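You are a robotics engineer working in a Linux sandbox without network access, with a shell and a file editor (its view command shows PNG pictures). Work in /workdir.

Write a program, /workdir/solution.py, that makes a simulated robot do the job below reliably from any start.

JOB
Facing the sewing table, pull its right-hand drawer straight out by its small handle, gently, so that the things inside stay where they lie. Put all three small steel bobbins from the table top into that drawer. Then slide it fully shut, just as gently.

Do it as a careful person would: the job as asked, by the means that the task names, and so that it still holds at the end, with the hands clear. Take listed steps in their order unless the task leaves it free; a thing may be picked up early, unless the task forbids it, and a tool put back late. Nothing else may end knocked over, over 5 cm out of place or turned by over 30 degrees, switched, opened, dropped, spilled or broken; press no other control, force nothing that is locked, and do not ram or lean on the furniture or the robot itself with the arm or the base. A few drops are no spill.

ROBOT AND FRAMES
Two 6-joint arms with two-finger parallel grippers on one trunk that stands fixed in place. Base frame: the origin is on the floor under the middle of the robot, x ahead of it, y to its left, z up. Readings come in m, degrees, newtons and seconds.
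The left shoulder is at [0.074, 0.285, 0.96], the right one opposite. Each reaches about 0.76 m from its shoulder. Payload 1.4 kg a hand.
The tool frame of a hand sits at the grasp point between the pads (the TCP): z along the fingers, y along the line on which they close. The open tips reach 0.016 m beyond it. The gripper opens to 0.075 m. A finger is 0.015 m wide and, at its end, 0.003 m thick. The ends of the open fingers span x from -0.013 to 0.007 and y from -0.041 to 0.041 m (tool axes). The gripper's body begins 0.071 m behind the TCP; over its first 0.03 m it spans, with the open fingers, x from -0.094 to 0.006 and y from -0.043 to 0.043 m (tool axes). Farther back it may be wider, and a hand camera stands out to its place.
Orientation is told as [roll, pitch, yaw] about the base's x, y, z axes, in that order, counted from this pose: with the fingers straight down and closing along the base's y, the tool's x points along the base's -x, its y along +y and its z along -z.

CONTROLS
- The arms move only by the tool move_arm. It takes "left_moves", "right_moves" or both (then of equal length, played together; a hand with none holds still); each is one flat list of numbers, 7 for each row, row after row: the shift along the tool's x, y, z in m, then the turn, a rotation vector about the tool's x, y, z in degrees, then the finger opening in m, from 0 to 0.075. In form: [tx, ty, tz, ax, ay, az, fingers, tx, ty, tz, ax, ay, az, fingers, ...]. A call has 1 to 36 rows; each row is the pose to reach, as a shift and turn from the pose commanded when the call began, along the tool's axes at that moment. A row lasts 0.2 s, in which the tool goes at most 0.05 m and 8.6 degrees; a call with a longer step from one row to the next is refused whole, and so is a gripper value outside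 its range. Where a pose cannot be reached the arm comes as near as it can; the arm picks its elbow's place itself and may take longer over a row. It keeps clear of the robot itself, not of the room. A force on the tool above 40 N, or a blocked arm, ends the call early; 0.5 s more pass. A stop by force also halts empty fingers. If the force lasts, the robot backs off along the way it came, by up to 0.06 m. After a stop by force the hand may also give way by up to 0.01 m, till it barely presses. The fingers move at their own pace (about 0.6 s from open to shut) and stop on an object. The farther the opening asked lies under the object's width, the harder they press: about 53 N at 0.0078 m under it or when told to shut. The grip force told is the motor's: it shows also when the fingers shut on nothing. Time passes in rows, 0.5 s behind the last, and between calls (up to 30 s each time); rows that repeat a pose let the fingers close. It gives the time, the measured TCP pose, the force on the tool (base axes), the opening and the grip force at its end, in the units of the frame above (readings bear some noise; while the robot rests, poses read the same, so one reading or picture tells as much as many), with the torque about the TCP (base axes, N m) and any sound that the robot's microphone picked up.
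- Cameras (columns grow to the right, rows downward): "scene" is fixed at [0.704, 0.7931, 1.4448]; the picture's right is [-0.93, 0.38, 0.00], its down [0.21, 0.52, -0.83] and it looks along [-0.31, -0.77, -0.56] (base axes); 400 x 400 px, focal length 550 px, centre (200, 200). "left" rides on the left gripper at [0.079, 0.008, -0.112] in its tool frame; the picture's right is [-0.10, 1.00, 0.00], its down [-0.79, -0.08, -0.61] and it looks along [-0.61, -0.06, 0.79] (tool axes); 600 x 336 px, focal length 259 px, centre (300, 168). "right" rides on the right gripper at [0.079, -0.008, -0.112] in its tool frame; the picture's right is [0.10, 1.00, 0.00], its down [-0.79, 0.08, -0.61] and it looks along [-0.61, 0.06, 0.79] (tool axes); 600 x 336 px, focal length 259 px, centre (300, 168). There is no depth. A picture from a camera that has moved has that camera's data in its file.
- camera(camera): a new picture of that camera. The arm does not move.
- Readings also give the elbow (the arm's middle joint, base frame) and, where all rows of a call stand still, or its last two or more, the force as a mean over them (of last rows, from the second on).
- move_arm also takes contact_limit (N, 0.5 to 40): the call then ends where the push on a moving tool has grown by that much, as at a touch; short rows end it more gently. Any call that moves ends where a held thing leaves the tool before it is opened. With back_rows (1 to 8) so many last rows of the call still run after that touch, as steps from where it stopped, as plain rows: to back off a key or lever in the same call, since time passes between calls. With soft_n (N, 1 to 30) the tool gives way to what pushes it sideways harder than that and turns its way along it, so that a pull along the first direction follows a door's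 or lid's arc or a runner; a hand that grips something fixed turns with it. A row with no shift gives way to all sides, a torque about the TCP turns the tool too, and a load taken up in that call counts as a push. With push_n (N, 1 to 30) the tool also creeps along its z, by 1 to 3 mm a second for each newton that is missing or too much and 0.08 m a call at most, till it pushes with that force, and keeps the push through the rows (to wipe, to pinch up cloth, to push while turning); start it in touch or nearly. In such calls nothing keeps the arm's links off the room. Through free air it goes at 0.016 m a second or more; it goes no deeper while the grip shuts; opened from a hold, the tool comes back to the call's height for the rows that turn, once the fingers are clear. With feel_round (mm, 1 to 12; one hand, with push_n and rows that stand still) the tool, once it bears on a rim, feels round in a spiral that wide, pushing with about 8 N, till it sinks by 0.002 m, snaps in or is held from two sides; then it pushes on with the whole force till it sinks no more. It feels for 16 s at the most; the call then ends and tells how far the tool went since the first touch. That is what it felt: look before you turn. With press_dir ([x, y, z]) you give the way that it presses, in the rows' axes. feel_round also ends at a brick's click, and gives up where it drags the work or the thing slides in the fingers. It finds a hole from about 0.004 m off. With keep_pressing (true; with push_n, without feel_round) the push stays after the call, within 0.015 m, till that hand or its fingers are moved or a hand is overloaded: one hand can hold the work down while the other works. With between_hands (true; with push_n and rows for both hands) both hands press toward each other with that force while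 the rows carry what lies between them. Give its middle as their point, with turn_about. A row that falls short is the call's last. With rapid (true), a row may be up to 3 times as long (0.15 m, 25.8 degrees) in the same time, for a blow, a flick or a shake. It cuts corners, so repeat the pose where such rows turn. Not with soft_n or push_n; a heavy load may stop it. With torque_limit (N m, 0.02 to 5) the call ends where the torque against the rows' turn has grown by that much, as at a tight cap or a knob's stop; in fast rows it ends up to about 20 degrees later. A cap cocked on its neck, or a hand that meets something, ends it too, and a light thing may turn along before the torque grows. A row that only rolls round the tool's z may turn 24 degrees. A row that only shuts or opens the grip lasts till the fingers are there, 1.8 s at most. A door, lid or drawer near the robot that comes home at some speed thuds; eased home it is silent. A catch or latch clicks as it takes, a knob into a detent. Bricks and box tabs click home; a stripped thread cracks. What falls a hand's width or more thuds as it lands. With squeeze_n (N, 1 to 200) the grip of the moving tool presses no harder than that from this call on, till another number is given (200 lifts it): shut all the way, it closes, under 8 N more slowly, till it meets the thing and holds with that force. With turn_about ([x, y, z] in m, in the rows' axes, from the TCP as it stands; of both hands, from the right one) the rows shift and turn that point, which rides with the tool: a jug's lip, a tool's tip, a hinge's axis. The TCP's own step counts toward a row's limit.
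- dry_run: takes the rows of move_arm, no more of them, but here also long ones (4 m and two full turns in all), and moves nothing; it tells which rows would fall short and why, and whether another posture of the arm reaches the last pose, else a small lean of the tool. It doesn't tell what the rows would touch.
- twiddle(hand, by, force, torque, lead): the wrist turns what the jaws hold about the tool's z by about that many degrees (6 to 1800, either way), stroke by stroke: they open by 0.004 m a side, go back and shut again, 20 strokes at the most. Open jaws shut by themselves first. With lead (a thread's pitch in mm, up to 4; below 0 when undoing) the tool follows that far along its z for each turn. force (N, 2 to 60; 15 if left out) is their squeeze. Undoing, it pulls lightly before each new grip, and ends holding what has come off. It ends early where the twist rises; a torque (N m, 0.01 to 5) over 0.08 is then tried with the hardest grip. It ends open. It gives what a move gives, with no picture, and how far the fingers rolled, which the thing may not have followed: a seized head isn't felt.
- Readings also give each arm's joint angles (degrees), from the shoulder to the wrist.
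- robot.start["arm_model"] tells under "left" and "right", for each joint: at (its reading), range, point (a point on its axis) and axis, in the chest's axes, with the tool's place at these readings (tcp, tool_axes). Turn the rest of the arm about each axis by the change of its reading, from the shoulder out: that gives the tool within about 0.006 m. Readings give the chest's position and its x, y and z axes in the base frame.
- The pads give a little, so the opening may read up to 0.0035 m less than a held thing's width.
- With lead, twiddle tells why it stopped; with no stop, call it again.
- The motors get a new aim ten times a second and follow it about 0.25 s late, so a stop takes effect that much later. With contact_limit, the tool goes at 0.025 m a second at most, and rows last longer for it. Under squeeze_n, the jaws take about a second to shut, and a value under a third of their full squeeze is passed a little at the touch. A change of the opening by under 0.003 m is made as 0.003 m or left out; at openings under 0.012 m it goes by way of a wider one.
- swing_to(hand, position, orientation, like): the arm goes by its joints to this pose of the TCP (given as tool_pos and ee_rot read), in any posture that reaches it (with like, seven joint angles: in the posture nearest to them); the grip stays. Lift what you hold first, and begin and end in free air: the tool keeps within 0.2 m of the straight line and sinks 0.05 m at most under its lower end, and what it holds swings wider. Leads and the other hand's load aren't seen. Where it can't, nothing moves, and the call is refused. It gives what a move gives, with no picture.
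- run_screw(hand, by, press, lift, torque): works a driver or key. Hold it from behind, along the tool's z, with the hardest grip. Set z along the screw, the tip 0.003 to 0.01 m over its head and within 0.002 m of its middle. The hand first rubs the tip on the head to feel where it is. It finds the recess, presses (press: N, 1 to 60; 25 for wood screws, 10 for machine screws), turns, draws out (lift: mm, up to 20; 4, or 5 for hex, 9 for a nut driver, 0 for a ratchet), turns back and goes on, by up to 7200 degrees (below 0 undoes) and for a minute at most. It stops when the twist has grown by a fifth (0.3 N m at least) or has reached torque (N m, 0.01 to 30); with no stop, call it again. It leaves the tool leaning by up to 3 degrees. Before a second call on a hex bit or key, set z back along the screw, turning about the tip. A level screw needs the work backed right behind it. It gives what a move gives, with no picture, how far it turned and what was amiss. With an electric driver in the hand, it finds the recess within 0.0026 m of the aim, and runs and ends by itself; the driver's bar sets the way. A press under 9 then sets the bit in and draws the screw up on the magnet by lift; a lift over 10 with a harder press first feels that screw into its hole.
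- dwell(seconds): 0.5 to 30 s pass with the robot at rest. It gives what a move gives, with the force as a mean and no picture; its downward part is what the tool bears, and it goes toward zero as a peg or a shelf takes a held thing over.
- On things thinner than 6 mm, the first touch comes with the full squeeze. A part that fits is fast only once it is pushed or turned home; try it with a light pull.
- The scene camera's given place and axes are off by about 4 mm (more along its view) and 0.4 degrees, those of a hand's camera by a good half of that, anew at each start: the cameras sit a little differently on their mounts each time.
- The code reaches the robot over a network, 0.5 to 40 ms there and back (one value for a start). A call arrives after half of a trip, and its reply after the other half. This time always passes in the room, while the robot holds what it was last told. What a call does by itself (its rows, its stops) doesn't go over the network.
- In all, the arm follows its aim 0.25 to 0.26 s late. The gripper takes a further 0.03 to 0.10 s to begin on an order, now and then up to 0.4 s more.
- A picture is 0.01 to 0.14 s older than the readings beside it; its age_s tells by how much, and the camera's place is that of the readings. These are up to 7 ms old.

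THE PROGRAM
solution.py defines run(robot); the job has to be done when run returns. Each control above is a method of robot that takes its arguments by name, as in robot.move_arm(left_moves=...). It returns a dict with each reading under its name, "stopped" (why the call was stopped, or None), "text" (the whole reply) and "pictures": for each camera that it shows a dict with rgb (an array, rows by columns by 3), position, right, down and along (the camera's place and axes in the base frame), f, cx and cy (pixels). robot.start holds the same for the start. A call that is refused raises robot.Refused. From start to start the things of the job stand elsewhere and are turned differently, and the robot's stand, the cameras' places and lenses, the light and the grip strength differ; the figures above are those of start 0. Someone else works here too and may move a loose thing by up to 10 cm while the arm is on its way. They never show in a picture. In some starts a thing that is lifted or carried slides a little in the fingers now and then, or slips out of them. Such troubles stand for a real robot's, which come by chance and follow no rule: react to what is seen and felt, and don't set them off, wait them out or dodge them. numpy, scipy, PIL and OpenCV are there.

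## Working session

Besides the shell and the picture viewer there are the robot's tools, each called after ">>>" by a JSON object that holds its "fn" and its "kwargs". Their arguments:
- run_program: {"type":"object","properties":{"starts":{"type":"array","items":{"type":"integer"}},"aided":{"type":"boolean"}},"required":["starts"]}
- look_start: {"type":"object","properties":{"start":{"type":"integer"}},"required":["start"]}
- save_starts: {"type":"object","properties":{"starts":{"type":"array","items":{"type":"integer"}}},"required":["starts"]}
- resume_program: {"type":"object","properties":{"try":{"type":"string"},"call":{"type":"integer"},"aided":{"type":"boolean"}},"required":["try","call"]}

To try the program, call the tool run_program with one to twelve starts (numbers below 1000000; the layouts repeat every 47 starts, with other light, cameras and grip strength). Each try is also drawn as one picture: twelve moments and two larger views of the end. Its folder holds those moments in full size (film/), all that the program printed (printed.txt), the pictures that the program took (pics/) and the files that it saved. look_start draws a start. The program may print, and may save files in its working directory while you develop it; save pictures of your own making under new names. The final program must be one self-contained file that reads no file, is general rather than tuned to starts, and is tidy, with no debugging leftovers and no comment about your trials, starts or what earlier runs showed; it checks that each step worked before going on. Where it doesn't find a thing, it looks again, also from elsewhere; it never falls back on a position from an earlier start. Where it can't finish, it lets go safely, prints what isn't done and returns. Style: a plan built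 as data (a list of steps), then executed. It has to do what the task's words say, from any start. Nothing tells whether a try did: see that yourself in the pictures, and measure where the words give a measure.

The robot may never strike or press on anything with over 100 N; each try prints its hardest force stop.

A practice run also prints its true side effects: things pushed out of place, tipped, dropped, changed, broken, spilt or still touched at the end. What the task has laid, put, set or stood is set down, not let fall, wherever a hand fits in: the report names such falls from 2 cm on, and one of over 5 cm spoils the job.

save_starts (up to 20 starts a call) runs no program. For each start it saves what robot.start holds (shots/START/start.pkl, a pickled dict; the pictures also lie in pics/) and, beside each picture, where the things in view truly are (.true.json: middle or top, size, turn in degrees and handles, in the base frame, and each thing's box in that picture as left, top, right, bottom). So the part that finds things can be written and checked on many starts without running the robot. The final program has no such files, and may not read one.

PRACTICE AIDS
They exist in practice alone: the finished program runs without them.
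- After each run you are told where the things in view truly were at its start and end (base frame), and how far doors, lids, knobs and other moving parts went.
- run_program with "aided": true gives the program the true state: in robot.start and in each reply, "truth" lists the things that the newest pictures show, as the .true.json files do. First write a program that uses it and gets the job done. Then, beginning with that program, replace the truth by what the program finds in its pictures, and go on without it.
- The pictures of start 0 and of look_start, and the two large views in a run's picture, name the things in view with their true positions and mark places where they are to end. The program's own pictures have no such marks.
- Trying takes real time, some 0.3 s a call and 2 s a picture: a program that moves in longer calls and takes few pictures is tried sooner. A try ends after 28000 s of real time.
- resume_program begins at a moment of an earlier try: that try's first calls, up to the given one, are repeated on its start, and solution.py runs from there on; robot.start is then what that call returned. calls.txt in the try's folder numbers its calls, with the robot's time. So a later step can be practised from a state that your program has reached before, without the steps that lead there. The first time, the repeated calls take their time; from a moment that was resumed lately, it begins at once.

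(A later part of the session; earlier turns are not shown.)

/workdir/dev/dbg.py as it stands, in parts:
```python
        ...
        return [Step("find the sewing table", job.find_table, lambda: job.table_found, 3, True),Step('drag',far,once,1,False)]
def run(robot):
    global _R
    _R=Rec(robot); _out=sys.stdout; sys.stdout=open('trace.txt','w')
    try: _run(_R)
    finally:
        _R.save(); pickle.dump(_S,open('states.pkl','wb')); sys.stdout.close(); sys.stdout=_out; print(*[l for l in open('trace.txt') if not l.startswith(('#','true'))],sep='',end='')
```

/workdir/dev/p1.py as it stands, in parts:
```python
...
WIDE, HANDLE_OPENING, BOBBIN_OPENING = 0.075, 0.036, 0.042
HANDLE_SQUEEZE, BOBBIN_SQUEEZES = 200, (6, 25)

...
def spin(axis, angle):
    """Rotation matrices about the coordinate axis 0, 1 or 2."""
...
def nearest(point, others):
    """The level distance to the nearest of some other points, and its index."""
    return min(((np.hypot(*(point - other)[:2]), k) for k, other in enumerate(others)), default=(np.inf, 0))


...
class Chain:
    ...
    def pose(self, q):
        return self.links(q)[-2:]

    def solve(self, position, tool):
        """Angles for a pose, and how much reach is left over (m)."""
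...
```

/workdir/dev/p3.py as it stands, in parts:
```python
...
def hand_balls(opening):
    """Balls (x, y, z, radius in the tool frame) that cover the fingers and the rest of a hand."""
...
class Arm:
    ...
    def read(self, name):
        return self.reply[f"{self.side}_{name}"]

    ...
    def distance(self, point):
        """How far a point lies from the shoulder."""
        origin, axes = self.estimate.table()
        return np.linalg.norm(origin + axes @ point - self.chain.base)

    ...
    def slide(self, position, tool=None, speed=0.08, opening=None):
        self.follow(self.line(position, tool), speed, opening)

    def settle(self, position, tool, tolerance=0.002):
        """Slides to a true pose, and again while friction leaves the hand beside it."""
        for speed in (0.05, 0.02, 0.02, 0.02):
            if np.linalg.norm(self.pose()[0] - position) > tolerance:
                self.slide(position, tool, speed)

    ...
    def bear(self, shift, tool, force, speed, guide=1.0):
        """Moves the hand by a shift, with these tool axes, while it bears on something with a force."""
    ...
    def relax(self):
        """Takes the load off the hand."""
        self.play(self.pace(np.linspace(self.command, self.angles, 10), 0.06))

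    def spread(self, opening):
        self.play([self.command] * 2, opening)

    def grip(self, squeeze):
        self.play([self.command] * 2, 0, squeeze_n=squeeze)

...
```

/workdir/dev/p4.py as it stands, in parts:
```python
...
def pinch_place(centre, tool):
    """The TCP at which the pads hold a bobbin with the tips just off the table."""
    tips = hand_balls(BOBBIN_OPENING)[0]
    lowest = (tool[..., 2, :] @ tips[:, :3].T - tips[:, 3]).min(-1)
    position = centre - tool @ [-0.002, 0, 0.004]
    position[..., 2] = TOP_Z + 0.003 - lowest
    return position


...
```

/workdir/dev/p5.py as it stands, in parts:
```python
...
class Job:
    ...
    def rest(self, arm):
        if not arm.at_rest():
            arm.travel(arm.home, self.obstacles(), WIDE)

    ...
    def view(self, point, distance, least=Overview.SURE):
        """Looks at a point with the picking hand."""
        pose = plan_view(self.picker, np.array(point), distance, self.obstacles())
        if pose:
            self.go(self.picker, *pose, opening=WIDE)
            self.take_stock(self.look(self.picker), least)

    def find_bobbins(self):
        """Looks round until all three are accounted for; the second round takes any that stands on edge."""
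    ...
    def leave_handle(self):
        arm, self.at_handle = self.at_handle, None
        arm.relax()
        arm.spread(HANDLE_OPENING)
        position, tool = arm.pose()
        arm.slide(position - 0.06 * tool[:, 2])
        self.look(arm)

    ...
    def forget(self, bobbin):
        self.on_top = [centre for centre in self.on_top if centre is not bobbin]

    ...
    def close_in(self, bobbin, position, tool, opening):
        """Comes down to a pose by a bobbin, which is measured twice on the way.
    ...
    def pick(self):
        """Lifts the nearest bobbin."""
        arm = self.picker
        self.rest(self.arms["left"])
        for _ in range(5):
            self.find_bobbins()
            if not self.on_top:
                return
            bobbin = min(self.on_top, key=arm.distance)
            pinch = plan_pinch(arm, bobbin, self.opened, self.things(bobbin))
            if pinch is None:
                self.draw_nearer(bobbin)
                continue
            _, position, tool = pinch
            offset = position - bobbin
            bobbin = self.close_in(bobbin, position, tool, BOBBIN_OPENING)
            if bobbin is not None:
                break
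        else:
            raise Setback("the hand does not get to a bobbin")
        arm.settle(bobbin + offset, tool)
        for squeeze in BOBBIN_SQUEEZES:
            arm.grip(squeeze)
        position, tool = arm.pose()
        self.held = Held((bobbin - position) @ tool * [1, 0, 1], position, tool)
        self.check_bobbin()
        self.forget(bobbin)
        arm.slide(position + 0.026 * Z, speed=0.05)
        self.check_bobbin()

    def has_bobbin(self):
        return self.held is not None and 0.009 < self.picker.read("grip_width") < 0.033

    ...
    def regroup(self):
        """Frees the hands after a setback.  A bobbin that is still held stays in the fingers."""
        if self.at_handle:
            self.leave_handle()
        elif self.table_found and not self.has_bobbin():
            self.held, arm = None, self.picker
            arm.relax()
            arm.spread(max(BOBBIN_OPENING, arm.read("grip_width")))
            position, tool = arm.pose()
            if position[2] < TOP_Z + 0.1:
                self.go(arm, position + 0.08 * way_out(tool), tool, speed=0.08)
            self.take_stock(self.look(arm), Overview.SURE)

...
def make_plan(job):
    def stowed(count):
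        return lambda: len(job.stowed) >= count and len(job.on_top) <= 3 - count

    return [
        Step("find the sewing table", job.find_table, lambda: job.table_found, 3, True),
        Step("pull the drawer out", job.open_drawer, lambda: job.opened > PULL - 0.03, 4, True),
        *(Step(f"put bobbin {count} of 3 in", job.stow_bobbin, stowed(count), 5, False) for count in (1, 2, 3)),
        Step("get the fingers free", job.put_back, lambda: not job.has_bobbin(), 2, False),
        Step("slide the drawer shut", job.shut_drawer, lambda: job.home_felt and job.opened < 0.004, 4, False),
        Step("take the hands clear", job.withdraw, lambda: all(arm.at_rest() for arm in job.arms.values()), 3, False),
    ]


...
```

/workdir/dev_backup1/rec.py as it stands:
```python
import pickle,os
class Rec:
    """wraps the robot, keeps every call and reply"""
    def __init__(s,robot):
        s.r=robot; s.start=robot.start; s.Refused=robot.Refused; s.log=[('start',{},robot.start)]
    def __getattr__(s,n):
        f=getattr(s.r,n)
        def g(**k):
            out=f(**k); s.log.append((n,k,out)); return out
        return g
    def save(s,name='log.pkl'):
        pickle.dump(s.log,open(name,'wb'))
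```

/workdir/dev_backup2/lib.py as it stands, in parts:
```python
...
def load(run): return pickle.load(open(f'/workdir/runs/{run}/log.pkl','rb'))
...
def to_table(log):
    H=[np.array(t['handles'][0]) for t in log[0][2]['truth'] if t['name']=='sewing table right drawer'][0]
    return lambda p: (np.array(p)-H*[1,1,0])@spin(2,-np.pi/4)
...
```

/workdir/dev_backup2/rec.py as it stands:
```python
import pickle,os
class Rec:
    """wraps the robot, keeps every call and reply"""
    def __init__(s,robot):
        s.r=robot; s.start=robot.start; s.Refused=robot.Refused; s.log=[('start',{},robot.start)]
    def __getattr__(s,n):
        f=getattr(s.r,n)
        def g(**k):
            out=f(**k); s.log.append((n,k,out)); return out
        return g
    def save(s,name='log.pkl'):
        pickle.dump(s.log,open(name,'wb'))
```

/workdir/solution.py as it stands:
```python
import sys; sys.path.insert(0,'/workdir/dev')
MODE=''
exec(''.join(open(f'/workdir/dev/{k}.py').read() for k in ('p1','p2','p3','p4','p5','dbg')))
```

```bash
cd /workdir/dev; python - <<'E'
from lib import *
for run,idx in (('019_start108',(62,63,64,65,91,92)),('019_start123',(55,56,57,58,59)),('019_start120',(75,76,77,78,79))):
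    log=load(run); T=to_table(log); print(run)
    for i in idx:
        n,k,o=log[i]
        print(i,n,{a:b for a,b in k.items() if 'moves' not in a},len(k.get('right_moves',[]))//7,'t',o['time'],'w',o['right_grip_width'],'f',o['right_gripper_force'],o['stopped'],list(o['pictures']),[T(t['centre'])*1e3 for t in o.get('truth',[]) if t['name']=='bobbin'])
E
cat ../runs/019_start123/calls.txt | sed -n 50,62p | cut -c1-200; ls ../runs/019_start123 ../runs/019_start123/film
```

```text
019_start108
62 move_arm {} 4 t 139.0 w 0.0432 f 0.1 None [] [array([226.98, -64.35, 757.  ]), array([ 86.27, -96.17, 757.  ]), array([ -80.61, -144.25,  644.  ])]
63 move_arm {'squeeze_n': 6} 2 t 140.9 w 0.0216 f 12.8 stopped in row 1 (right hand): the held thing left the tool; the commanded pose is now the measured one [] [array([226.98, -64.35, 757.  ]), array([ 87.68, -98.99, 757.  ]), array([ -80.61, -144.25,  644.  ])]
64 move_arm {} 4 t 142.2 w 0.0216 f 6.9 None [] [array([226.98, -64.35, 757.  ]), array([ 87.68, -98.99, 757.  ]), array([ -80.61, -144.25,  644.  ])]
65 move_arm {} 2 t 143.3 w 0.0416 f 0.1 None [] [array([226.98, -64.35, 757.  ]), array([ 87.68, -98.99, 757.  ]), array([ -80.61, -144.25,  644.  ])]
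91 move_arm {'squeeze_n': 6} 2 t 186.8 w 0.022 f 6.5 stopped in row 2 (right hand): the held thing left the tool; the commanded pose is now the measured one [] [array([225.57, -61.52, 757.  ]), array([-79.2 , -86.27, 644.  ]), array([ -80.61, -144.25,  644.  ])]
92 move_arm {} 4 t 188.1 w 0.022 f 6.6 None [] [array([225.57, -61.52, 757.  ]), array([-79.2 , -86.27, 644.  ]), array([ -80.61, -144.25,  644.  ])]
019_start123
55 move_arm {} 6 t 126.3 w 0.043 f 0.0 None [] [array([ 253.14, -111.72,  757.  ]), array([ 127.99, -113.84,  757.  ]), array([ -76.37, -132.94,  644.  ])]
56 move_arm {} 4 t 127.7 w 0.043 f 0.3 None [] [array([ 253.14, -111.72,  757.  ]), array([ 127.99, -113.84,  757.  ]), array([ -76.37, -132.94,  644.  ])]
57 move_arm {} 4 t 129.0 w 0.043 f 0.2 None [] [array([ 253.14, -111.72,  757.  ]), array([ 127.99, -113.84,  757.  ]), array([ -76.37, -132.94,  644.  ])]
58 move_arm {'squeeze_n': 6} 2 t 132.3 w 0.0004 f 0.2 None [] [array([ 253.14, -111.72,  757.  ]), array([152.74, -79.2 , 757.  ]), array([ -76.37, -132.94,  644.  ])]
59 move_arm {'squeeze_n': 25} 2 t 133.2 w 0.0004 f 0.0 None [] [array([ 253.14, -111.72,  757.  ]), array([152.74, -79.2 , 757.  ]), array([ -76.37, -132.94,  644.  ])]
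019_start120
75 move_arm {'squeeze_n': 6} 2 t 161.5 w 0.0304 f 8.0 None [] [array([-73.54, -57.98, 645.  ]), array([193.04, -65.76, 757.  ]), array([-63.64,  22.63, 645.  ])]
76 move_arm {'squeeze_n': 25} 2 t 162.4 w 0.0299 f 26.1 None [] [array([-73.54, -57.98, 645.  ]), array([193.04, -65.76, 757.  ]), array([-63.64,  22.63, 645.  ])]
77 move_arm {} 6 t 164.2 w 0.0299 f 26.3 None [] [array([-73.54, -57.98, 645.  ]), array([194.45, -64.35, 785.  ]), array([-63.64,  22.63, 645.  ])]
78 move_arm {} 12 t 166.5 w 0.0117 f 0.0 stopped in row 9 (right hand): the held thing left the tool; the commanded pose is now the measured one [] [array([-73.54, -57.98, 645.  ]), array([ 131.52, -101.82,  757.  ]), array([-63.64,  22.63, 645.  ])]
79 move_arm {} 6 t 168.3 w 0.0 f 0.0 None [] [array([-73.54, -57.98, 645.  ]), array([ 131.52, -101.82,  757.  ]), array([-63.64,  22.63, 645.  ])]
50 118.9 s move_arm
51 121.4 s move_arm
52 121.5 s camera
53 123.9 s move_arm
54 123.9 s camera
55 126.3 s move_arm
56 127.7 s move_arm
57 129.0 s move_arm
58 132.3 s move_arm
59 133.2 s move_arm
60 134.6 s move_arm
61 135.7 s move_arm
62 137.8 s move_arm
../runs/019_start123:
calls.txt
film
film.png
log.pkl
pics
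printed.txt
solution.py
states.pkl
trace.txt

../runs/019_start123/film:
00_0s.png
01_12s.png
02_56s.png
03_67s.png
04_88s.png
05_111s.png
06_133s.png
07_160s.png
08_190s.png
09_214s.png
10_253s.png
11_287s.png
```

```bash
cd /workdir; python - <<'E'
s=open('dev/dbg.py').read()
add='''
if MODE.startswith('grip'):
    exec(open('/workdir/dev/x_grip.py').read())
'''
s=s.replace("def run(robot):\n    global _R",add+"def run(robot):\n    global _R")
open('dev/dbg.py','w').write(s)
E
cat > dev/x_grip.py <<'E'
def _true(job):
    H=[np.array(t['handles'][0]) for t in job.robot.start['truth'] if t['name']=='sewing table right drawer'][0]
    return [(((np.array(t['centre'])-H*[1,1,0])@spin(2,-np.pi/4)),t) for t in _R.log[-1][2]['truth'] if t['name']=='bobbin']
def make_plan(job):
    def go():
        arm=job.picker; job.rest(job.arms['left']); job.find_bobbins(); rng=np.random.default_rng(int(job.estimate['table'][0]*1e6))
        home=np.array([0.11,-0.13,0.757]); b=min(job.on_top,key=lambda c:np.linalg.norm(c-home))
        others=[c for c in job.on_top if c is not b]
        cands=[np.array([u,v,.757]) for u in np.arange(.07,.17,.01) for v in np.arange(-.22,-.08,.01)]
        home=max(cands,key=lambda c:min(nearest(c,others)[0],.11)-2*max(0,arm.distance(c)-.56)-.1*np.linalg.norm(c-home))
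        res=[]
        def mine():
            return min(_true(job),key=lambda t:-nearest(t[0],others)[0])
        for n in range(TRIALS):
            job.view(b,0.3); c,t=mine()
            if n==0: print('EXP',t)
            if abs(c[2]-.757)>.002: print('EXP tipped or fell',c); break
            b=job.on_top[nearest(c,job.on_top)[1]]
            dip,along,up,rel=trial(rng)
            if np.linalg.norm(b-home)>0.025: dip,along,up,rel=max(45,min(75,75-300*(arm.distance(b)-.56))),0,-1,0
            turn=t['turn']+45 if 'turn' in t else [v for k,v in t.items() if 'turn' in k or 'yaw' in k][0]+45
            heading=(turn+rel-5)%90+5
            tool=aim(heading,dip); pos=pinch_place(b,tool)+along*1e-3*spin(2,np.radians(heading))[:,0]+up*1e-3*Z
            if not arm.solve(pos,tool)[1]: print('EXP unreachable'); continue
            off=pos-b; b2=job.close_in(b,pos,tool,BOBBIN_OPENING)
            if b2 is None: print('EXP lost'); continue
            b=b2; arm.settle(b+off,tool,0.0015); p0=arm.pose()[0]; c0=mine()[0]; ax=spin(2,np.radians(heading))
            if TOUCH:
                arm.bear(-0.008*Z,tool,-2*Z,0.01); p,tl=arm.pose(); tips=hand_balls(BOBBIN_OPENING)[0]; low=(p[2]+tl[2]@tips[:,:3].T-tips[:,3]).min()-TOP_Z
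                print('EXP touch dip %d lowest %.1f'%(dip,low*1e3)); arm.relax(); arm.slide(b+off+0.006*Z,tool); arm.settle(b+off,tool,0.0015); p0=arm.pose()[0]
            try: arm.grip(SQUEEZE)
            except Setback as e: print('EXP stop')
            c1,t1=mine(); e=(p0-pinch_place(b,tool))@ax*1e3; w=arm.read('grip_width')*1e3
            print('EXP dip %d rel %d along %.1f lat %.1f up %.1f -> w %.1f moved'%(dip,rel,*e,w),(c1-c0)@ax*1e3,'hand',(arm.pose()[0]-p0)@ax*1e3,'est err',(b-c0)@ax*1e3)
            job.forget(b)
            if w>12 and np.linalg.norm(b-home)>0.02:
                p=arm.pose()[0]; arm.slide(p+0.012*Z); arm.slide(home+off+0.012*Z,tool); arm.slide(home+off,tool,0.03); b=home
            arm.spread(BOBBIN_OPENING); arm.slide(arm.pose()[0]+0.05*Z)
    n=[0]
    def once(): n[0]+=1; return n[0]>1
    return [Step("find the sewing table", job.find_table, lambda: job.table_found, 3, True),Step('grip',go,once,1,False)]
TRIALS,TOUCH,SQUEEZE=14,True,25
def trial(rng): return rng.choice([45,60,78]),rng.uniform(-6,6),rng.uniform(-1,3),rng.uniform(30,60)
E
sed -i "s/^MODE=.*/MODE='grip'/" solution.py; python - <<'E'
import pickle
d=pickle.load(open('/workdir/runs/019_start123/log.pkl','rb'))
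print([t for t in d[0][2]['truth'] if t['name']=='bobbin'][0])
L=pickle.load(open('/workdir/dev/layouts.pkl','rb'))
import numpy as np
np.set_printoptions(precision=3,suppress=True)
for s in (2,3,8,27,28,33,38,45): print(s,L[s][0],*L[s][1])
E
```

```text
{'name': 'bobbin', 'centre': [0.74, -0.322, 0.757], 'size': [0.022, 0.022, 0.014], 'yaw': 37.0, 'tilt': 0, 'foot_top_z': [0.75, 0.764]}
2 [0.64  0.007 0.67 ] [ 0.046 -0.202] [ 0.107 -0.252] [ 0.207 -0.312]
3 [ 0.64  -0.064  0.67 ] [ 0.038 -0.164] [ 0.03  -0.223] [ 0.066 -0.226]
8 [ 0.64  -0.064  0.67 ] [ 0.113 -0.225] [ 0.19  -0.227] [ 0.068 -0.115]
27 [ 0.64  -0.064  0.67 ] [ 0.064 -0.268] [ 0.053 -0.161] [ 0.159 -0.165]
28 [ 0.605 -0.099  0.67 ] [ 0.069 -0.106] [ 0.037 -0.17 ] [ 0.08  -0.293]
33 [0.64  0.007 0.67 ] [ 0.061 -0.112] [ 0.067 -0.243] [ 0.129 -0.17 ]
38 [ 0.605 -0.099  0.67 ] [ 0.086 -0.227] [ 0.142 -0.093] [ 0.06  -0.289]
45 [ 0.64  -0.064  0.67 ] [ 0.125 -0.189] [ 0.109 -0.28 ] [ 0.026 -0.23 ]
```

>>> {"fn": "run_program", "kwargs": {"starts": [75,85], "aided": true}}

```text
start 75: the program ran to its end; ended at 486 s after 281 calls; force stops 0; side effects: none; picture: runs/020_start75/film.png
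truly, at the start (base frame, m): sewing table right drawer middle [0.752, -0.246, 0.651], slid to 0.0 (shut 0.0, open 0.34); bobbin middle [0.579, -0.223, 0.757], turned 39.0 degrees; bobbin middle [0.511, -0.245, 0.757], turned 64.0 degrees; bobbin middle [0.454, -0.363, 0.757], turned -138.0 degrees; rough stone middle [0.328, -0.547, 0.865], turned 116.0 degrees; rough stone middle [0.371, -0.592, 0.864], turned -103.0 degrees; rough stone middle [0.275, -0.601, 0.863], turned 160.0 degrees; stone tray middle [0.297, -0.622, 0.862], turned -135.0 degrees; rough stone middle [0.318, -0.644, 0.864], turned 169.0 degrees; rough stone middle [0.222, -0.654, 0.863], turned 64.0 degrees; pin cushion middle [0.636, -0.467, 0.77]
truly, at the end (base frame, m): sewing table right drawer middle [0.752, -0.246, 0.651], slid to 0.0 (shut 0.0, open 0.34); bobbin middle [0.556, -0.351, 0.757], turned 29.0 degrees; bobbin middle [0.511, -0.245, 0.757], turned 64.0 degrees; bobbin middle [0.454, -0.363, 0.757], turned -138.0 degrees; pin cushion middle [0.636, -0.467, 0.77]; green patch middle [0.743, -0.153, 0.751], its own corners [[0.747, -0.045, 0.751], [0.639, -0.146, 0.751], [0.738, -0.256, 0.751], [0.845, -0.154, 0.751]], 100% lying open; rough stone middle [0.328, -0.547, 0.865], turned 116.0 degrees; rough stone middle [0.371, -0.592, 0.864], turned -103.0 degrees; stone tray middle [0.297, -0.622, 0.862], turned -135.0 degrees; rough stone middle [0.318, -0.644, 0.864], turned 169.0 degrees; stone tumbler power switch middle [0.453, -0.714, 0.887], slid to -0.0 (shut 0.0, open 0.012); sewing machine middle [0.955, -0.255, 0.922], turned -135.0 degrees; thread spool middle [0.912, -0.332, 1.066], turned 140.0 degrees
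truly, parts that move: sewing table right drawer slides from 0 (shut) to 340 (open) mm: 0 at the start, 0 to 0 on the way, 0 at the end; sewing machine stitch dial turns from 0 (shut) to 180 (open) degrees: 0 at the start, 0 to 0 on the way, 0 at the end; sewing machine power switch slides from 0 (shut) to 12 (open) mm: -0 at the start, -0 to -0 on the way, -0 at the end; stone tumbler power switch slides from 0 (shut) to 12 (open) mm: -0 at the start, -0 to -0 on the way, -0 at the end; sewing machine hand wheel turns from 0 (shut) to 360 (open) degrees: -0 at the start, -0 to -0 on the way, -0 at the end; stone tumbler lid turns from 0 (shut) to 95 (open) degrees: -0 at the start, -0 to -0 on the way, -0 at the end
EXP {'name': 'bobbin', 'centre': [0.579, -0.223, 0.757], 'size': [0.022, 0.022, 0.014], 'yaw': 39.0, 'tilt': 0, 'foot_top_z': [0.75, 0.764]}
EXP touch dip 72 lowest -0.2
EXP dip 72 rel 0 along 0.4 lat 0.3 up -1.9 -> w 21.3 moved [1.4 0.1 0. ] hand [ 0.1 -0.2  1.8] est err [2.  2.3 0. ]
EXP touch dip 78 lowest 0.8
EXP dip 78 rel 38 along -4.9 lat 0.5 up 2.9 -> w 29.7 moved [ 0.2 -1.   0. ] hand [ 0.6  0.3 -1.6] est err [-4.3  2.7  0. ]
EXP touch dip 45 lowest 1.4
EXP dip 45 rel 44 along 6.4 lat -0.1 up -0.6 -> w 29.9 moved [-0.1  1.   0. ] hand [ 0.1 -0.6 -0.7] est err [-5.5  4.3  0. ]
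EXP touch dip 45 lowest 0.1
EXP dip 45 rel 48 along -2.4 lat 1.0 up -0.1 -> w 29.9 moved [-0.  1.  0.] hand [ 0.4 -0.1  0.2] est err [-5.7  3.8  0. ]
EXP touch dip 45 lowest 2.1
EXP dip 45 rel 46 along -5.4 lat 0.1 up 0.2 -> w 29.9 moved [0. 0. 0.] hand [-0.3 -0.9 -0.3] est err [-4.9  3.3  0. ]
EXP touch dip 45 lowest 0.5
EXP dip 45 rel 39 along 3.1 lat -1.0 up 3.8 -> w 0.0 moved [0. 0. 0.] hand [3.4 0.7 2.5] est err [55.4 76.4  0. ]
EXP touch dip 75 lowest 1.2
EXP dip 75 rel 0 along 0.0 lat 0.2 up -1.0 -> w 21.3 moved [0. 0. 0.] hand [ 2.5 -0.7 -0.2] est err [1.9 4.6 0. ]
EXP touch dip 60 lowest 0.7
EXP dip 60 rel 30 along 1.1 lat -1.7 up -0.5 -> w 28.8 moved [-0.3 -1.4  0. ] hand [ 0.5 -0.1  0.2] est err [-5.2  0.3  0. ]
EXP touch dip 78 lowest 1.6
EXP dip 78 rel 59 along -1.2 lat -0.1 up -0.7 -> w 29.3 moved [0. 0. 0.] hand [ 0.6 -0.   0.4] est err [-2.5  2.1  0. ]
EXP touch dip 60 lowest 2.1
EXP dip 60 rel 33 along -0.4 lat -0.2 up -1.1 -> w 29.3 moved [ 0.5 -0.9  0. ] hand [ 0.1 -0.3  0. ] est err [-4.2  0.2  0. ]
EXP touch dip 78 lowest 3.0
EXP dip 78 rel 58 along 3.9 lat 1.1 up 0.2 -> w 29.3 moved [ 0.1 -2.   0. ] hand [ 0.2 -1.8 -0. ] est err [-2.7  2.5  0. ]
EXP touch dip 78 lowest 1.3
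EXP dip 78 rel 35 along 5.1 lat -1.9 up 1.3 -> w 29.5 moved [0.9 0.4 2. ] hand [0.2 0.5 2.1] est err [-4.6  1.7  0. ]
EXP touch dip 45 lowest 0.8
EXP dip 45 rel 52 along -0.1 lat -1.0 up 2.6 -> w 29.7 moved [ 0.1 -1.   0. ] hand [1.4 0.5 0.4] est err [-5.3  1.4  0. ]
EXP touch dip 60 lowest 1.3
EXP dip 60 rel 35 along -1.3 lat -0.8 up 3.0 -> w 29.5 moved [-0.  -2.2  0. ] hand [ 1.5 -0.9  0.4] est err [-5.5  0.2  0. ]
All steps are done.

start 85: the program ran to its end; ended at 497 s after 292 calls; force stops 0; side effects: none; picture: runs/020_start85/film.png
truly, at the start (base frame, m): sewing table right drawer middle [0.752, -0.246, 0.651], slid to 0.0 (shut 0.0, open 0.34); bobbin middle [0.505, -0.32, 0.757], turned -50.0 degrees; bobbin middle [0.64, -0.265, 0.757], turned 58.0 degrees; bobbin middle [0.443, -0.346, 0.757], turned -115.0 degrees; rough stone middle [0.328, -0.547, 0.865], turned 116.0 degrees; rough stone middle [0.371, -0.592, 0.864], turned -103.0 degrees; rough stone middle [0.275, -0.601, 0.863], turned 160.0 degrees; stone tray middle [0.297, -0.622, 0.862], turned -135.0 degrees; rough stone middle [0.318, -0.644, 0.864], turned 169.0 degrees; rough stone middle [0.222, -0.654, 0.863], turned 64.0 degrees
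truly, at the end (base frame, m): sewing table right drawer middle [0.752, -0.246, 0.651], slid to 0.0 (shut 0.0, open 0.34); bobbin middle [0.505, -0.32, 0.757], turned -50.0 degrees; bobbin middle [0.579, -0.235, 0.757], turned 65.0 degrees; bobbin middle [0.443, -0.346, 0.757], turned -115.0 degrees; green patch middle [0.743, -0.153, 0.751], its own corners [[0.747, -0.045, 0.751], [0.639, -0.146, 0.751], [0.738, -0.256, 0.751], [0.845, -0.154, 0.751]], 100% lying open; sewing machine power switch middle [0.781, -0.336, 0.844], slid to -0.0 (shut 0.0, open 0.012); pin cushion middle [0.636, -0.467, 0.77]; sewing machine stitch dial middle [0.794, -0.313, 0.96], turned to 0.0 degrees (shut 0.0, open 180.0); sewing machine hand wheel middle [0.796, -0.42, 0.98], turned to -0.0 degrees (shut 0.0, open 360.0); sewing machine middle [0.955, -0.255, 0.922], turned -135.0 degrees; rough stone middle [0.328, -0.547, 0.865], turned 116.0 degrees; striped patch middle [0.898, 0.003, 0.751], its own corners [[0.902, 0.11, 0.751], [0.795, 0.009, 0.751], [0.894, -0.1, 0.751], [1.001, 0.001, 0.751]], 100% lying open; rough stone middle [0.371, -0.592, 0.864], turned -103.0 degrees; thread spool middle [0.912, -0.332, 1.066], turned 140.0 degrees
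truly, parts that move: sewing table right drawer slides from 0 (shut) to 340 (open) mm: 0 at the start, 0 to 0 on the way, 0 at the end; sewing machine stitch dial turns from 0 (shut) to 180 (open) degrees: 0 at the start, 0 to 0 on the way, 0 at the end; sewing machine power switch slides from 0 (shut) to 12 (open) mm: -0 at the start, -0 to -0 on the way, -0 at the end; stone tumbler power switch slides from 0 (shut) to 12 (open) mm: -0 at the start, -0 to -0 on the way, -0 at the end; sewing machine hand wheel turns from 0 (shut) to 360 (open) degrees: -0 at the start, -0 to -0 on the way, -0 at the end; stone tumbler lid turns from 0 (shut) to 95 (open) degrees: -0 at the start, -0 to -0 on the way, -0 at the end; sewing machine run switch slides from 0 (shut) to 12 (open) mm: -0 at the start, -0 to -0 on the way, -0 at the end; sewing machine needle bar slides from 0 (shut) to 12 (open) mm: 0.2 at the start, 0.2 to 0.2 on the way, 0.2 at the end
EXP {'name': 'bobbin', 'centre': [0.64, -0.265, 0.757], 'size': [0.022, 0.022, 0.014], 'yaw': 58.0, 'tilt': 0, 'foot_top_z': [0.75, 0.764]}
EXP touch dip 58 lowest 0.1
EXP dip 58 rel 0 along 0.3 lat 1.1 up -1.4 -> w 21.8 moved [-0.8 -0.5  0. ] hand [-0.5  0.2  0.4] est err [-1.9  1.3  0. ]
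EXP touch dip 45 lowest -0.1
EXP dip 45 rel 37 along 4.2 lat 0.0 up 2.3 -> w 29.7 moved [ 0.9 -1.1  0. ] hand [-1.  -0.  -1.5] est err [0.5 2.4 0. ]
EXP touch dip 60 lowest -0.8
EXP dip 60 rel 46 along -5.1 lat 0.8 up 2.9 -> w 29.7 moved [-0.2 -1.   0. ] hand [0.7 0.2 0.5] est err [-0.9  2.7  0. ]
EXP touch dip 78 lowest 1.9
EXP dip 78 rel 33 along 2.7 lat -0.2 up 0.8 -> w 29.4 moved [-0.1 -2.   0. ] hand [-0.1 -1.   0.4] est err [-0.2  2.   0. ]
EXP touch dip 78 lowest -0.8
EXP dip 78 rel 48 along -0.7 lat 0.8 up 2.6 -> w 29.7 moved [0.6 1.9 2. ] hand [0.3 0.4 3. ] est err [-0.7  3.   0. ]
EXP touch dip 45 lowest -1.3
EXP stop
EXP dip 45 rel 34 along -4.1 lat 0.1 up -0.3 -> w 0.0 moved [21.1  5.8  0. ] hand [-0.1 -1.3 -0.5] est err [-2.2  2.8  0. ]
EXP touch dip 45 lowest -0.7
EXP dip 45 rel 53 along 0.8 lat -1.2 up 1.5 -> w 29.4 moved [-0.5 -0.9  0. ] hand [ 1.5 -2.   0.6] est err [-0.   3.8  0. ]
EXP touch dip 60 lowest -0.8
EXP dip 60 rel 38 along 1.7 lat 0.4 up 3.6 -> w 29.7 moved [-1.2 -0.8  0. ] hand [-1.3 -1.2 -0.6] est err [-1.1  1.7  0. ]
EXP touch dip 78 lowest -1.3
EXP dip 78 rel 45 along -2.4 lat 1.4 up 3.0 -> w 30.0 moved [ 0.6 -1.3  0. ] hand [-0.9 -0.7 -0.9] est err [-1.4  2.2  0. ]
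EXP touch dip 45 lowest -0.4
EXP dip 45 rel 49 along -3.5 lat 0.2 up 2.0 -> w 29.7 moved [0. 0. 0.] hand [0.6 0.4 0.1] est err [-1.3  3.7  0. ]
EXP touch dip 60 lowest -0.9
EXP dip 60 rel 43 along 4.4 lat 0.6 up 0.1 -> w 30.0 moved [-0.6 -1.9  0. ] hand [-0.5  0.4  0.7] est err [-2.5  2.7  0. ]
EXP touch dip 45 lowest -0.6
EXP dip 45 rel 49 along 2.1 lat 2.2 up -2.2 -> w 29.7 moved [0. 0. 0.] hand [ 0.7 -1.   2.6] est err [-1.2  3.3  0. ]
EXP touch dip 60 lowest -1.4
EXP dip 60 rel 47 along 1.3 lat 1.5 up 1.5 -> w 29.7 moved [2.6 1.1 1. ] hand [ 0.8 -0.1  0.3] est err [-1.9  3.4  0. ]
EXP touch dip 60 lowest -0.6
EXP dip 60 rel 43 along 8.5 lat 0.0 up 4.0 -> w 29.7 moved [ 0.7 -4.4  1. ] hand [ 0.2 -1.2  0.1] est err [-2.1  2.4  0. ]
All steps are done.
```

```bash
cd /workdir; python - <<'E'
s=open('dev/x_grip.py').read()
s=s.replace("""            job.forget(b)
""","""            job.forget(b)
            if w>26 and CARRY:
                p=arm.pose()[0]; ws=[]
                try:
                    arm.slide(p+0.012*Z,speed=0.05); ws.append(arm.read('grip_width'))
                    for d in (-0.05,0,-0.05,0):
                        arm.slide(p+0.012*Z+d*ax[:,0],tool,0.12); ws.append(arm.read('grip_width'))
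                except Setback as e: print('EXP   dropped')
                print('EXP   carry',np.array(ws)*1e3,'tilt',mine()[1]['tilt']); arm.slide(p,tool,0.03); w=arm.read('grip_width')*1e3
""")
s=s.replace("TRIALS,TOUCH,SQUEEZE=14,True,25","TRIALS,TOUCH,SQUEEZE,CARRY=22,False,25,True")
s=s.replace("rng.choice([45,60,78]),rng.uniform(-6,6),rng.uniform(-1,3),rng.uniform(30,60)","rng.choice([45,45,60]),rng.choice([rng.uniform(-7,-2),rng.uniform(5,13)]),rng.uniform(-1,2),45+rng.choice([-1,1])*rng.uniform(6,22)")
s=s.replace("""if n==0: print('EXP',t)""","pass")
s=s.replace("""(c1-c0)@ax*1e3,'hand',(arm.pose()[0]-p0)@ax*1e3,'est err',(b-c0)@ax*1e3)""","""((c1-c0)@ax*1e3)[:2],'est',((b-c0)@ax*1e3)[:2])""")
open('dev/x_grip.py','w').write(s)
E
cat solution.py
```

```text
import sys; sys.path.insert(0,'/workdir/dev')
MODE='grip'
exec(''.join(open(f'/workdir/dev/{k}.py').read() for k in ('p1','p2','p3','p4','p5','dbg')))
```

>>> {"fn": "run_program", "kwargs": {"starts": [122,132], "aided": true}}

```text
start 122: the program ran to its end; ended at 534 s after 312 calls; force stops 0; side effects: none; picture: runs/021_start122/film.png
truly, at the start (base frame, m): sewing table right drawer middle [0.752, -0.246, 0.651], slid to 0.0 (shut 0.0, open 0.34); bobbin middle [0.579, -0.223, 0.757], turned 39.0 degrees; bobbin middle [0.511, -0.245, 0.757], turned 64.0 degrees; bobbin middle [0.454, -0.363, 0.757], turned -138.0 degrees; stone tray middle [0.297, -0.622, 0.862], turned -135.0 degrees; pin cushion middle [0.636, -0.467, 0.77]
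truly, at the end (base frame, m): sewing table right drawer middle [0.752, -0.246, 0.651], slid to 0.0 (shut 0.0, open 0.34); bobbin middle [0.583, -0.351, 0.757], turned 49.0 degrees; bobbin middle [0.511, -0.245, 0.757], turned 64.0 degrees; bobbin middle [0.454, -0.363, 0.757], turned -138.0 degrees; pin cushion middle [0.636, -0.467, 0.77]; sewing machine power switch middle [0.781, -0.336, 0.844], slid to -0.0 (shut 0.0, open 0.012); green patch middle [0.743, -0.153, 0.751], its own corners [[0.747, -0.045, 0.751], [0.639, -0.146, 0.751], [0.738, -0.256, 0.751], [0.845, -0.154, 0.751]], 100% lying open; rough stone middle [0.371, -0.592, 0.864], turned -103.0 degrees; rough stone middle [0.328, -0.547, 0.865], turned 116.0 degrees; sewing machine middle [0.955, -0.255, 0.922], turned -135.0 degrees; thread spool middle [0.912, -0.332, 1.066], turned 140.0 degrees; stone tumbler power switch middle [0.453, -0.714, 0.887], slid to -0.0 (shut 0.0, open 0.012); stone tray middle [0.297, -0.622, 0.862], turned -135.0 degrees; rough stone middle [0.318, -0.644, 0.864], turned 169.0 degrees; rough stone middle [0.275, -0.601, 0.863], turned 160.0 degrees
truly, parts that move: sewing table right drawer slides from 0 (shut) to 340 (open) mm: 0 at the start, 0 to 0 on the way, 0 at the end; sewing machine stitch dial turns from 0 (shut) to 180 (open) degrees: 0 at the start, 0 to 0 on the way, 0 at the end; sewing machine power switch slides from 0 (shut) to 12 (open) mm: -0 at the start, -0 to -0 on the way, -0 at the end; stone tumbler power switch slides from 0 (shut) to 12 (open) mm: -0 at the start, -0 to -0 on the way, -0 at the end; sewing machine hand wheel turns from 0 (shut) to 360 (open) degrees: -0 at the start, -0 to -0 on the way, -0 at the end; stone tumbler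 lid turns from 0 (shut) to 95 (open) degrees: -0 at the start, -0 to -0 on the way, -0 at the end
EXP dip 72 rel 0 along 0.6 lat 0.7 up -1.0 -> w 21.3 moved [0.6 0.8] est [0.6 3. ]
EXP dip 60 rel 25 along 6.7 lat 0.6 up 0.8 -> w 21.3 moved [-4.5 -2.1] est [-5.   0.6]
EXP dip 60 rel 63 along -7.2 lat -2.1 up 3.3 -> w 21.0 moved [10.9 -2.3] est [1.7 3.6]
EXP dip 45 rel 66 along 12.0 lat -0.1 up -0.5 -> w 21.3 moved [-6.1  0.6] est [-2.3  4.5]
EXP dip 60 rel 54 along -3.4 lat -0.6 up 1.5 -> w 29.4 moved [-0.4 -3.6] est [-5.1 -0.1]
EXP   carry [29.4 29.4 29.4 29.4 29.4] tilt 0
EXP dip 45 rel 58 along -4.2 lat -0.2 up -1.3 -> w 21.0 moved [10.8  0.6] est [-3.5  0.8]
EXP dip 45 rel 36 along 11.3 lat 0.5 up 0.6 -> w 0.0 moved [-13.5  -1.2] est [-1.5  4.4]
EXP dip 45 rel 57 along -4.7 lat 0.7 up -0.8 -> w 29.1 moved [0.4 0.9] est [1.6 4.4]
EXP   carry [29.1 29.1 29.1 29.1 29.1] tilt 0
EXP dip 45 rel 38 along 6.9 lat 0.5 up -1.2 -> w 29.7 moved [0.1 1. ] est [-1.1  5. ]
EXP   carry [29.7 29.7 29.7 29.7 29.7] tilt 1
EXP dip 45 rel 63 along 6.1 lat 0.5 up 1.9 -> w 21.3 moved [-5.8 -0.2] est [0.4 4.3]
EXP dip 60 rel 27 along 10.7 lat -0.7 up -0.8 -> w 0.0 moved [-12.2  -3.4] est [-2.5  0.6]
EXP dip 45 rel 26 along -6.5 lat -0.2 up 1.1 -> w 21.0 moved [9.2 0.7] est [2.3 2.5]
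EXP dip 45 rel 34 along 9.1 lat -0.4 up -0.4 -> w 0.0 moved [-11.   -1.4] est [-3.7  0.9]
EXP dip 45 rel 59 along 12.9 lat 0.5 up 1.2 -> w 0.0 moved [-9.1  0.2] est [-0.5  4.2]
EXP dip 75 rel 0 along -0.7 lat -0.6 up -1.7 -> w 21.3 moved [ 0.2 -3.6] est [-3.9  0.5]
EXP dip 60 rel 29 along 5.5 lat 0.2 up 1.1 -> w 28.8 moved [0. 0.] est [-2.3  2.1]
EXP   carry [28.8 28.8 28.8 28.8 28.8] tilt 1
EXP dip 45 rel 28 along -6.3 lat 1.4 up 2.1 -> w 21.3 moved [7.9 1.1] est [-2.2  1. ]
EXP dip 60 rel 64 along -5.7 lat 2.5 up 0.2 -> w 21.3 moved [-1.4  0.3] est [-2.8  0.4]
EXP dip 60 rel 27 along -3.1 lat -0.8 up -1.1 -> w 21.3 moved [8.  0.5] est [-1.6  2.2]
EXP dip 45 rel 24 along -2.0 lat 0.9 up 1.7 -> w 21.3 moved [ 4.7 -1.8] est [-1.6  4.3]
EXP dip 45 rel 26 along -4.5 lat 0.6 up 0.4 -> w 21.3 moved [ 3.4 -2.3] est [1.6 2.7]
EXP dip 45 rel 38 along 11.2 lat -0.7 up 0.5 -> w 0.0 moved [-9.8 -4.5] est [-1.8  3. ]
All steps are done.

start 132: the program ran to its end; ended at 575 s after 346 calls; force stops 0; side effects: none; picture: runs/021_start132/film.png
truly, at the start (base frame, m): sewing table right drawer middle [0.752, -0.246, 0.651], slid to 0.0 (shut 0.0, open 0.34); bobbin middle [0.505, -0.32, 0.757], turned -50.0 degrees; bobbin middle [0.64, -0.265, 0.757], turned 58.0 degrees; bobbin middle [0.443, -0.346, 0.757], turned -115.0 degrees; rough stone middle [0.371, -0.592, 0.864], turned -103.0 degrees; stone tray middle [0.297, -0.622, 0.862], turned -135.0 degrees; pin cushion middle [0.636, -0.467, 0.77]; rough stone middle [0.318, -0.644, 0.864], turned 169.0 degrees; rough stone middle [0.222, -0.654, 0.863], turned 64.0 degrees; rough stone middle [0.265, -0.697, 0.863], turned -176.0 degrees; sewing machine power switch middle [0.781, -0.336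, 0.844], slid to -0.0 (shut 0.0, open 0.012); green patch middle [0.743, -0.153, 0.751], its own corners [[0.747, -0.045, 0.751], [0.639, -0.146, 0.751], [0.738, -0.256, 0.751], [0.845, -0.154, 0.751]], 100% lying open
truly, at the end (base frame, m): sewing table right drawer middle [0.752, -0.246, 0.651], slid to 0.0 (shut 0.0, open 0.34); bobbin middle [0.505, -0.32, 0.757], turned -50.0 degrees; bobbin middle [0.578, -0.215, 0.757], turned -43.0 degrees; bobbin middle [0.443, -0.346, 0.757], turned -115.0 degrees; green patch middle [0.743, -0.153, 0.751], its own corners [[0.747, -0.045, 0.751], [0.639, -0.146, 0.751], [0.738, -0.256, 0.751], [0.845, -0.154, 0.751]], 100% lying open; pin cushion middle [0.636, -0.467, 0.77]; sewing machine stitch dial middle [0.794, -0.313, 0.96], turned to 0.0 degrees (shut 0.0, open 180.0); sewing machine hand wheel middle [0.796, -0.42, 0.98], turned to -0.0 degrees (shut 0.0, open 360.0); sewing machine middle [0.955, -0.255, 0.922], turned -135.0 degrees; striped patch middle [0.898, 0.003, 0.751], its own corners [[0.902, 0.11, 0.751], [0.795, 0.009, 0.751], [0.894, -0.1, 0.751], [1.001, 0.001, 0.751]], 100% lying open; rough stone middle [0.328, -0.547, 0.865], turned 116.0 degrees; rough stone middle [0.371, -0.592, 0.864], turned -103.0 degrees; thread spool middle [0.912, -0.332, 1.066], turned 140.0 degrees
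truly, parts that move: sewing table right drawer slides from 0 (shut) to 340 (open) mm: 0 at the start, 0 to 0 on the way, 0 at the end; sewing machine power switch slides from 0 (shut) to 12 (open) mm: -0 at the start, -0 to -0 on the way, -0 at the end; sewing machine stitch dial turns from 0 (shut) to 180 (open) degrees: 0 at the start, 0 to 0 on the way, 0 at the end; sewing machine hand wheel turns from 0 (shut) to 360 (open) degrees: -0 at the start, -0 to -0 on the way, -0 at the end; stone tumbler lid turns from 0 (shut) to 95 (open) degrees: -0 at the start, -0 to -0 on the way, -0 at the end; sewing machine run switch slides from 0 (shut) to 12 (open) mm: -0 at the start, -0 to -0 on the way, -0 at the end; sewing machine needle bar slides from 0 (shut) to 12 (open) mm: 0.2 at the start, 0.2 to 0.2 on the way, 0.2 at the end
EXP dip 58 rel 0 along -0.3 lat -1.6 up -3.3 -> w 21.8 moved [ 0.2 -2.2] est [-3.2  1.8]
EXP dip 60 rel 27 along -5.1 lat 0.2 up 0.3 -> w 0.3 moved [11.1 -1.2] est [-1.3  3.3]
EXP dip 60 rel 58 along 10.6 lat 2.7 up 1.9 -> w 20.8 moved [-9.7 -1.5] est [-2.7  1.8]
EXP dip 45 rel 58 along 8.9 lat -0.4 up 0.5 -> w 0.0 moved [-13.9  -1.1] est [0.1 3.9]
EXP dip 45 rel 52 along 10.1 lat -0.5 up 1.6 -> w 21.1 moved [-6.  -1.2] est [-2.2  3.1]
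EXP dip 45 rel 55 along -6.0 lat -1.3 up -1.0 -> w 29.4 moved [0. 0.] est [4.6 1.5]
EXP   carry [29.4 29.4 29.4 29.4 29.4] tilt 0
EXP dip 45 rel 57 along 9.5 lat -0.9 up -1.7 -> w 21.1 moved [-9.9  0.4] est [3.6 2.2]
EXP dip 45 rel 26 along 10.3 lat 3.8 up 4.6 -> w 21.1 moved [-4.  3.] est [-1.8  2.8]
EXP dip 45 rel 56 along 9.9 lat 1.9 up 0.4 -> w 21.4 moved [-8.9  0.5] est [-0.4  3.2]
EXP dip 60 rel 54 along 9.4 lat 2.4 up 0.6 -> w 21.8 moved [-6.9 -2.3] est [-1.6  2.1]
EXP dip 45 rel 56 along -3.5 lat 1.3 up 0.6 -> w 29.4 moved [-0.2 -2.2] est [0.9 4. ]
EXP   carry [29.4 29.4 29.4 29.4 29.4] tilt 0
EXP dip 45 rel 32 along 10.8 lat 0.8 up 1.7 -> w 0.0 moved [-12.    0.5] est [3.4 2.1]
EXP dip 75 rel 0 along -0.7 lat -0.5 up -1.8 -> w 21.4 moved [ 0.5 -2.2] est [-2.3  0. ]
EXP dip 45 rel 63 along -3.9 lat -0.8 up -0.6 -> w 21.1 moved [9.8 2.1] est [-0.5  3.1]
EXP dip 60 rel 58 along 9.3 lat -2.5 up 0.9 -> w 0.6 moved [-22.1   3.6] est [-0.2  0.7]
EXP dip 45 rel 29 along 5.3 lat 0.7 up 0.9 -> w 28.8 moved [0. 0.] est [-0.9  2.1]
EXP   carry [28.8 28.8 28.8 28.8 28.8] tilt 1
EXP dip 45 rel 30 along -2.7 lat -0.7 up 1.2 -> w 21.1 moved [ 9.  -1.2] est [-1.7  1.6]
EXP dip 60 rel 52 along 11.7 lat 0.0 up -0.8 -> w 0.0 moved [-23.6   9. ] est [-1.9  0.9]
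EXP dip 75 rel 0 along 0.8 lat 2.2 up -0.7 -> w 21.8 moved [-0.1  2. ] est [-0.7  2. ]
EXP dip 45 rel 55 along 9.8 lat 1.2 up 0.8 -> w 0.0 moved [-11.4   0.3] est [-2.8  1.2]
EXP dip 45 rel 25 along -3.1 lat -2.9 up 3.3 -> w 21.4 moved [ 6.3 -0.9] est [1.6 2.7]
EXP dip 45 rel 35 along -1.6 lat 2.1 up 2.1 -> w 29.4 moved [ 0.3 -2. ] est [-0.9  3. ]
EXP   carry [29.4 29.4 29.4 29.4 29.4] tilt 0
All steps are done.
```

```bash
cd /workdir; cat > dev/ed.py <<'E'
def sub(f,a,b,n=1):
    f='/workdir/dev/'+f; s=open(f).read(); assert s.count(a)==n,(f,a,s.count(a)); open(f,'w').write(s.replace(a,b))
E
cd dev; python - <<'E'
from ed import sub
sub('p4.py','centre - tool @ [-0.002, 0, 0.004]','centre - tool @ [-0.002, 0, 0.0012]')
sub('p1.py','HANDLE_SQUEEZE, BOBBIN_SQUEEZES = 200, (6, 25)','HANDLE_SQUEEZE, BOBBIN_SQUEEZE = 200, 25')
sub('p5.py','''        for squeeze in BOBBIN_SQUEEZES:
            arm.grip(squeeze)
''','''        arm.grip(BOBBIN_SQUEEZE)
''')
sub('p5.py','''        if self.at_handle:
            self.leave_handle()
        elif self.table_found and not self.has_bobbin():
            self.held, arm = None, self.picker
            arm.relax()
''','''        if self.at_handle:
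            return self.leave_handle()
        arm = self.picker
        arm.relax()
        if self.table_found and not self.has_bobbin():
            self.held = None
''')
sub('p5.py','stowed(count), 5, False','stowed(count), 7, False')
sub('p5.py','''        arm.settle(bobbin + offset, tool)
        arm.grip''','''        arm.settle(bobbin + offset, tool, 0.0015)
        arm.grip''')
E
sed -i "s/^MODE=.*/MODE=''/" ../solution.py; (python t_plan.py $(seq 0 23) > /tmp/a.txt 2>&1 &  python t_plan.py $(seq 24 46) > /tmp/b.txt 2>&1; wait); cat /tmp/a.txt /tmp/b.txt | grep -E "DRAG|s[012]\.|Error" | cut -c1-260
```

```text
1 h15 d48 s3.6 g14/35 | h52 d51 s3.7 g58/42 | DRAG [ 269. -184.] h45 d28 roll-60 [-106.  -28.] sp13 g2/19 h52 d51 s3.7 g46/42 | 0.9s
10 h45 d81 s4.0 g71/72 | h0 d63 s3.9 g16/68 | DRAG [ 303. -152.] h0 d34 roll60 [-110.    0.] sp18 g13/17 h45 d54 s3.8 g34/50 | 1.3s
14 h38 d81 s4.0 g119/56 | h53 d72 s4.0 g97/84 | h23 d42 s2.0 g3/13 | 0.1s
17 h22 d78 s4.0 g56/23 | h45 d78 s4.0 g110/70 | h53 d42 s2.6 g83/19 | 0.0s
20 h30 d81 s4.0 g74/31 | h45 d72 s4.0 g85/88 | h38 d42 s2.4 g4/19 | 0.1s
23 h45 d75 s4.0 g33/51 | h15 d66 s3.3 g5/44 | DRAG [ 322. -150.] h30 d31 roll-80 [-110.    0.] sp12 g25/13 h45 d51 s3.7 g19/42 | 2.2s
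25 h60 d72 s4.0 g39/88 | h68 d54 s3.8 g137/50 | DRAG [ 278. -112.] h30 d34 roll40 [-95. -55.] sp17 g22/17 h53 d57 s3.8 g38/56 | 1.6s
29 h53 d81 s4.0 g97/71 | h53 d60 s3.9 g80/65 | h53 d42 s2.5 g11/19 | 0.1s
30 h30 d57 s3.8 g13/57 | h52 d51 s3.7 g30/42 | DRAG [ 264. -109.] h35 d37 roll40 [-78. -78.] sp15 g17/23 h53 d60 s3.9 g30/55 | 1.3s
34 h53 d81 s4.0 g97/70 | DRAG [ 279. -176.] h15 d43 roll20 [-75.   0.] sp16 g10/30 h45 d57 s3.8 g16/50 | DRAG [ 322. -108.] h60 d31 roll-80 [-95. -55.] sp9 g11/12 h30 d48 s3.7 g14/35 | 1.4s
40 h53 d81 s4.0 g124/90 | h52 d45 s3.6 g48/27 | DRAG [ 335. -164.] h25 d25 roll-80 [-110.    0.] sp17 g14/4 h15 d48 s3.6 g12/31 | 1.8s
```

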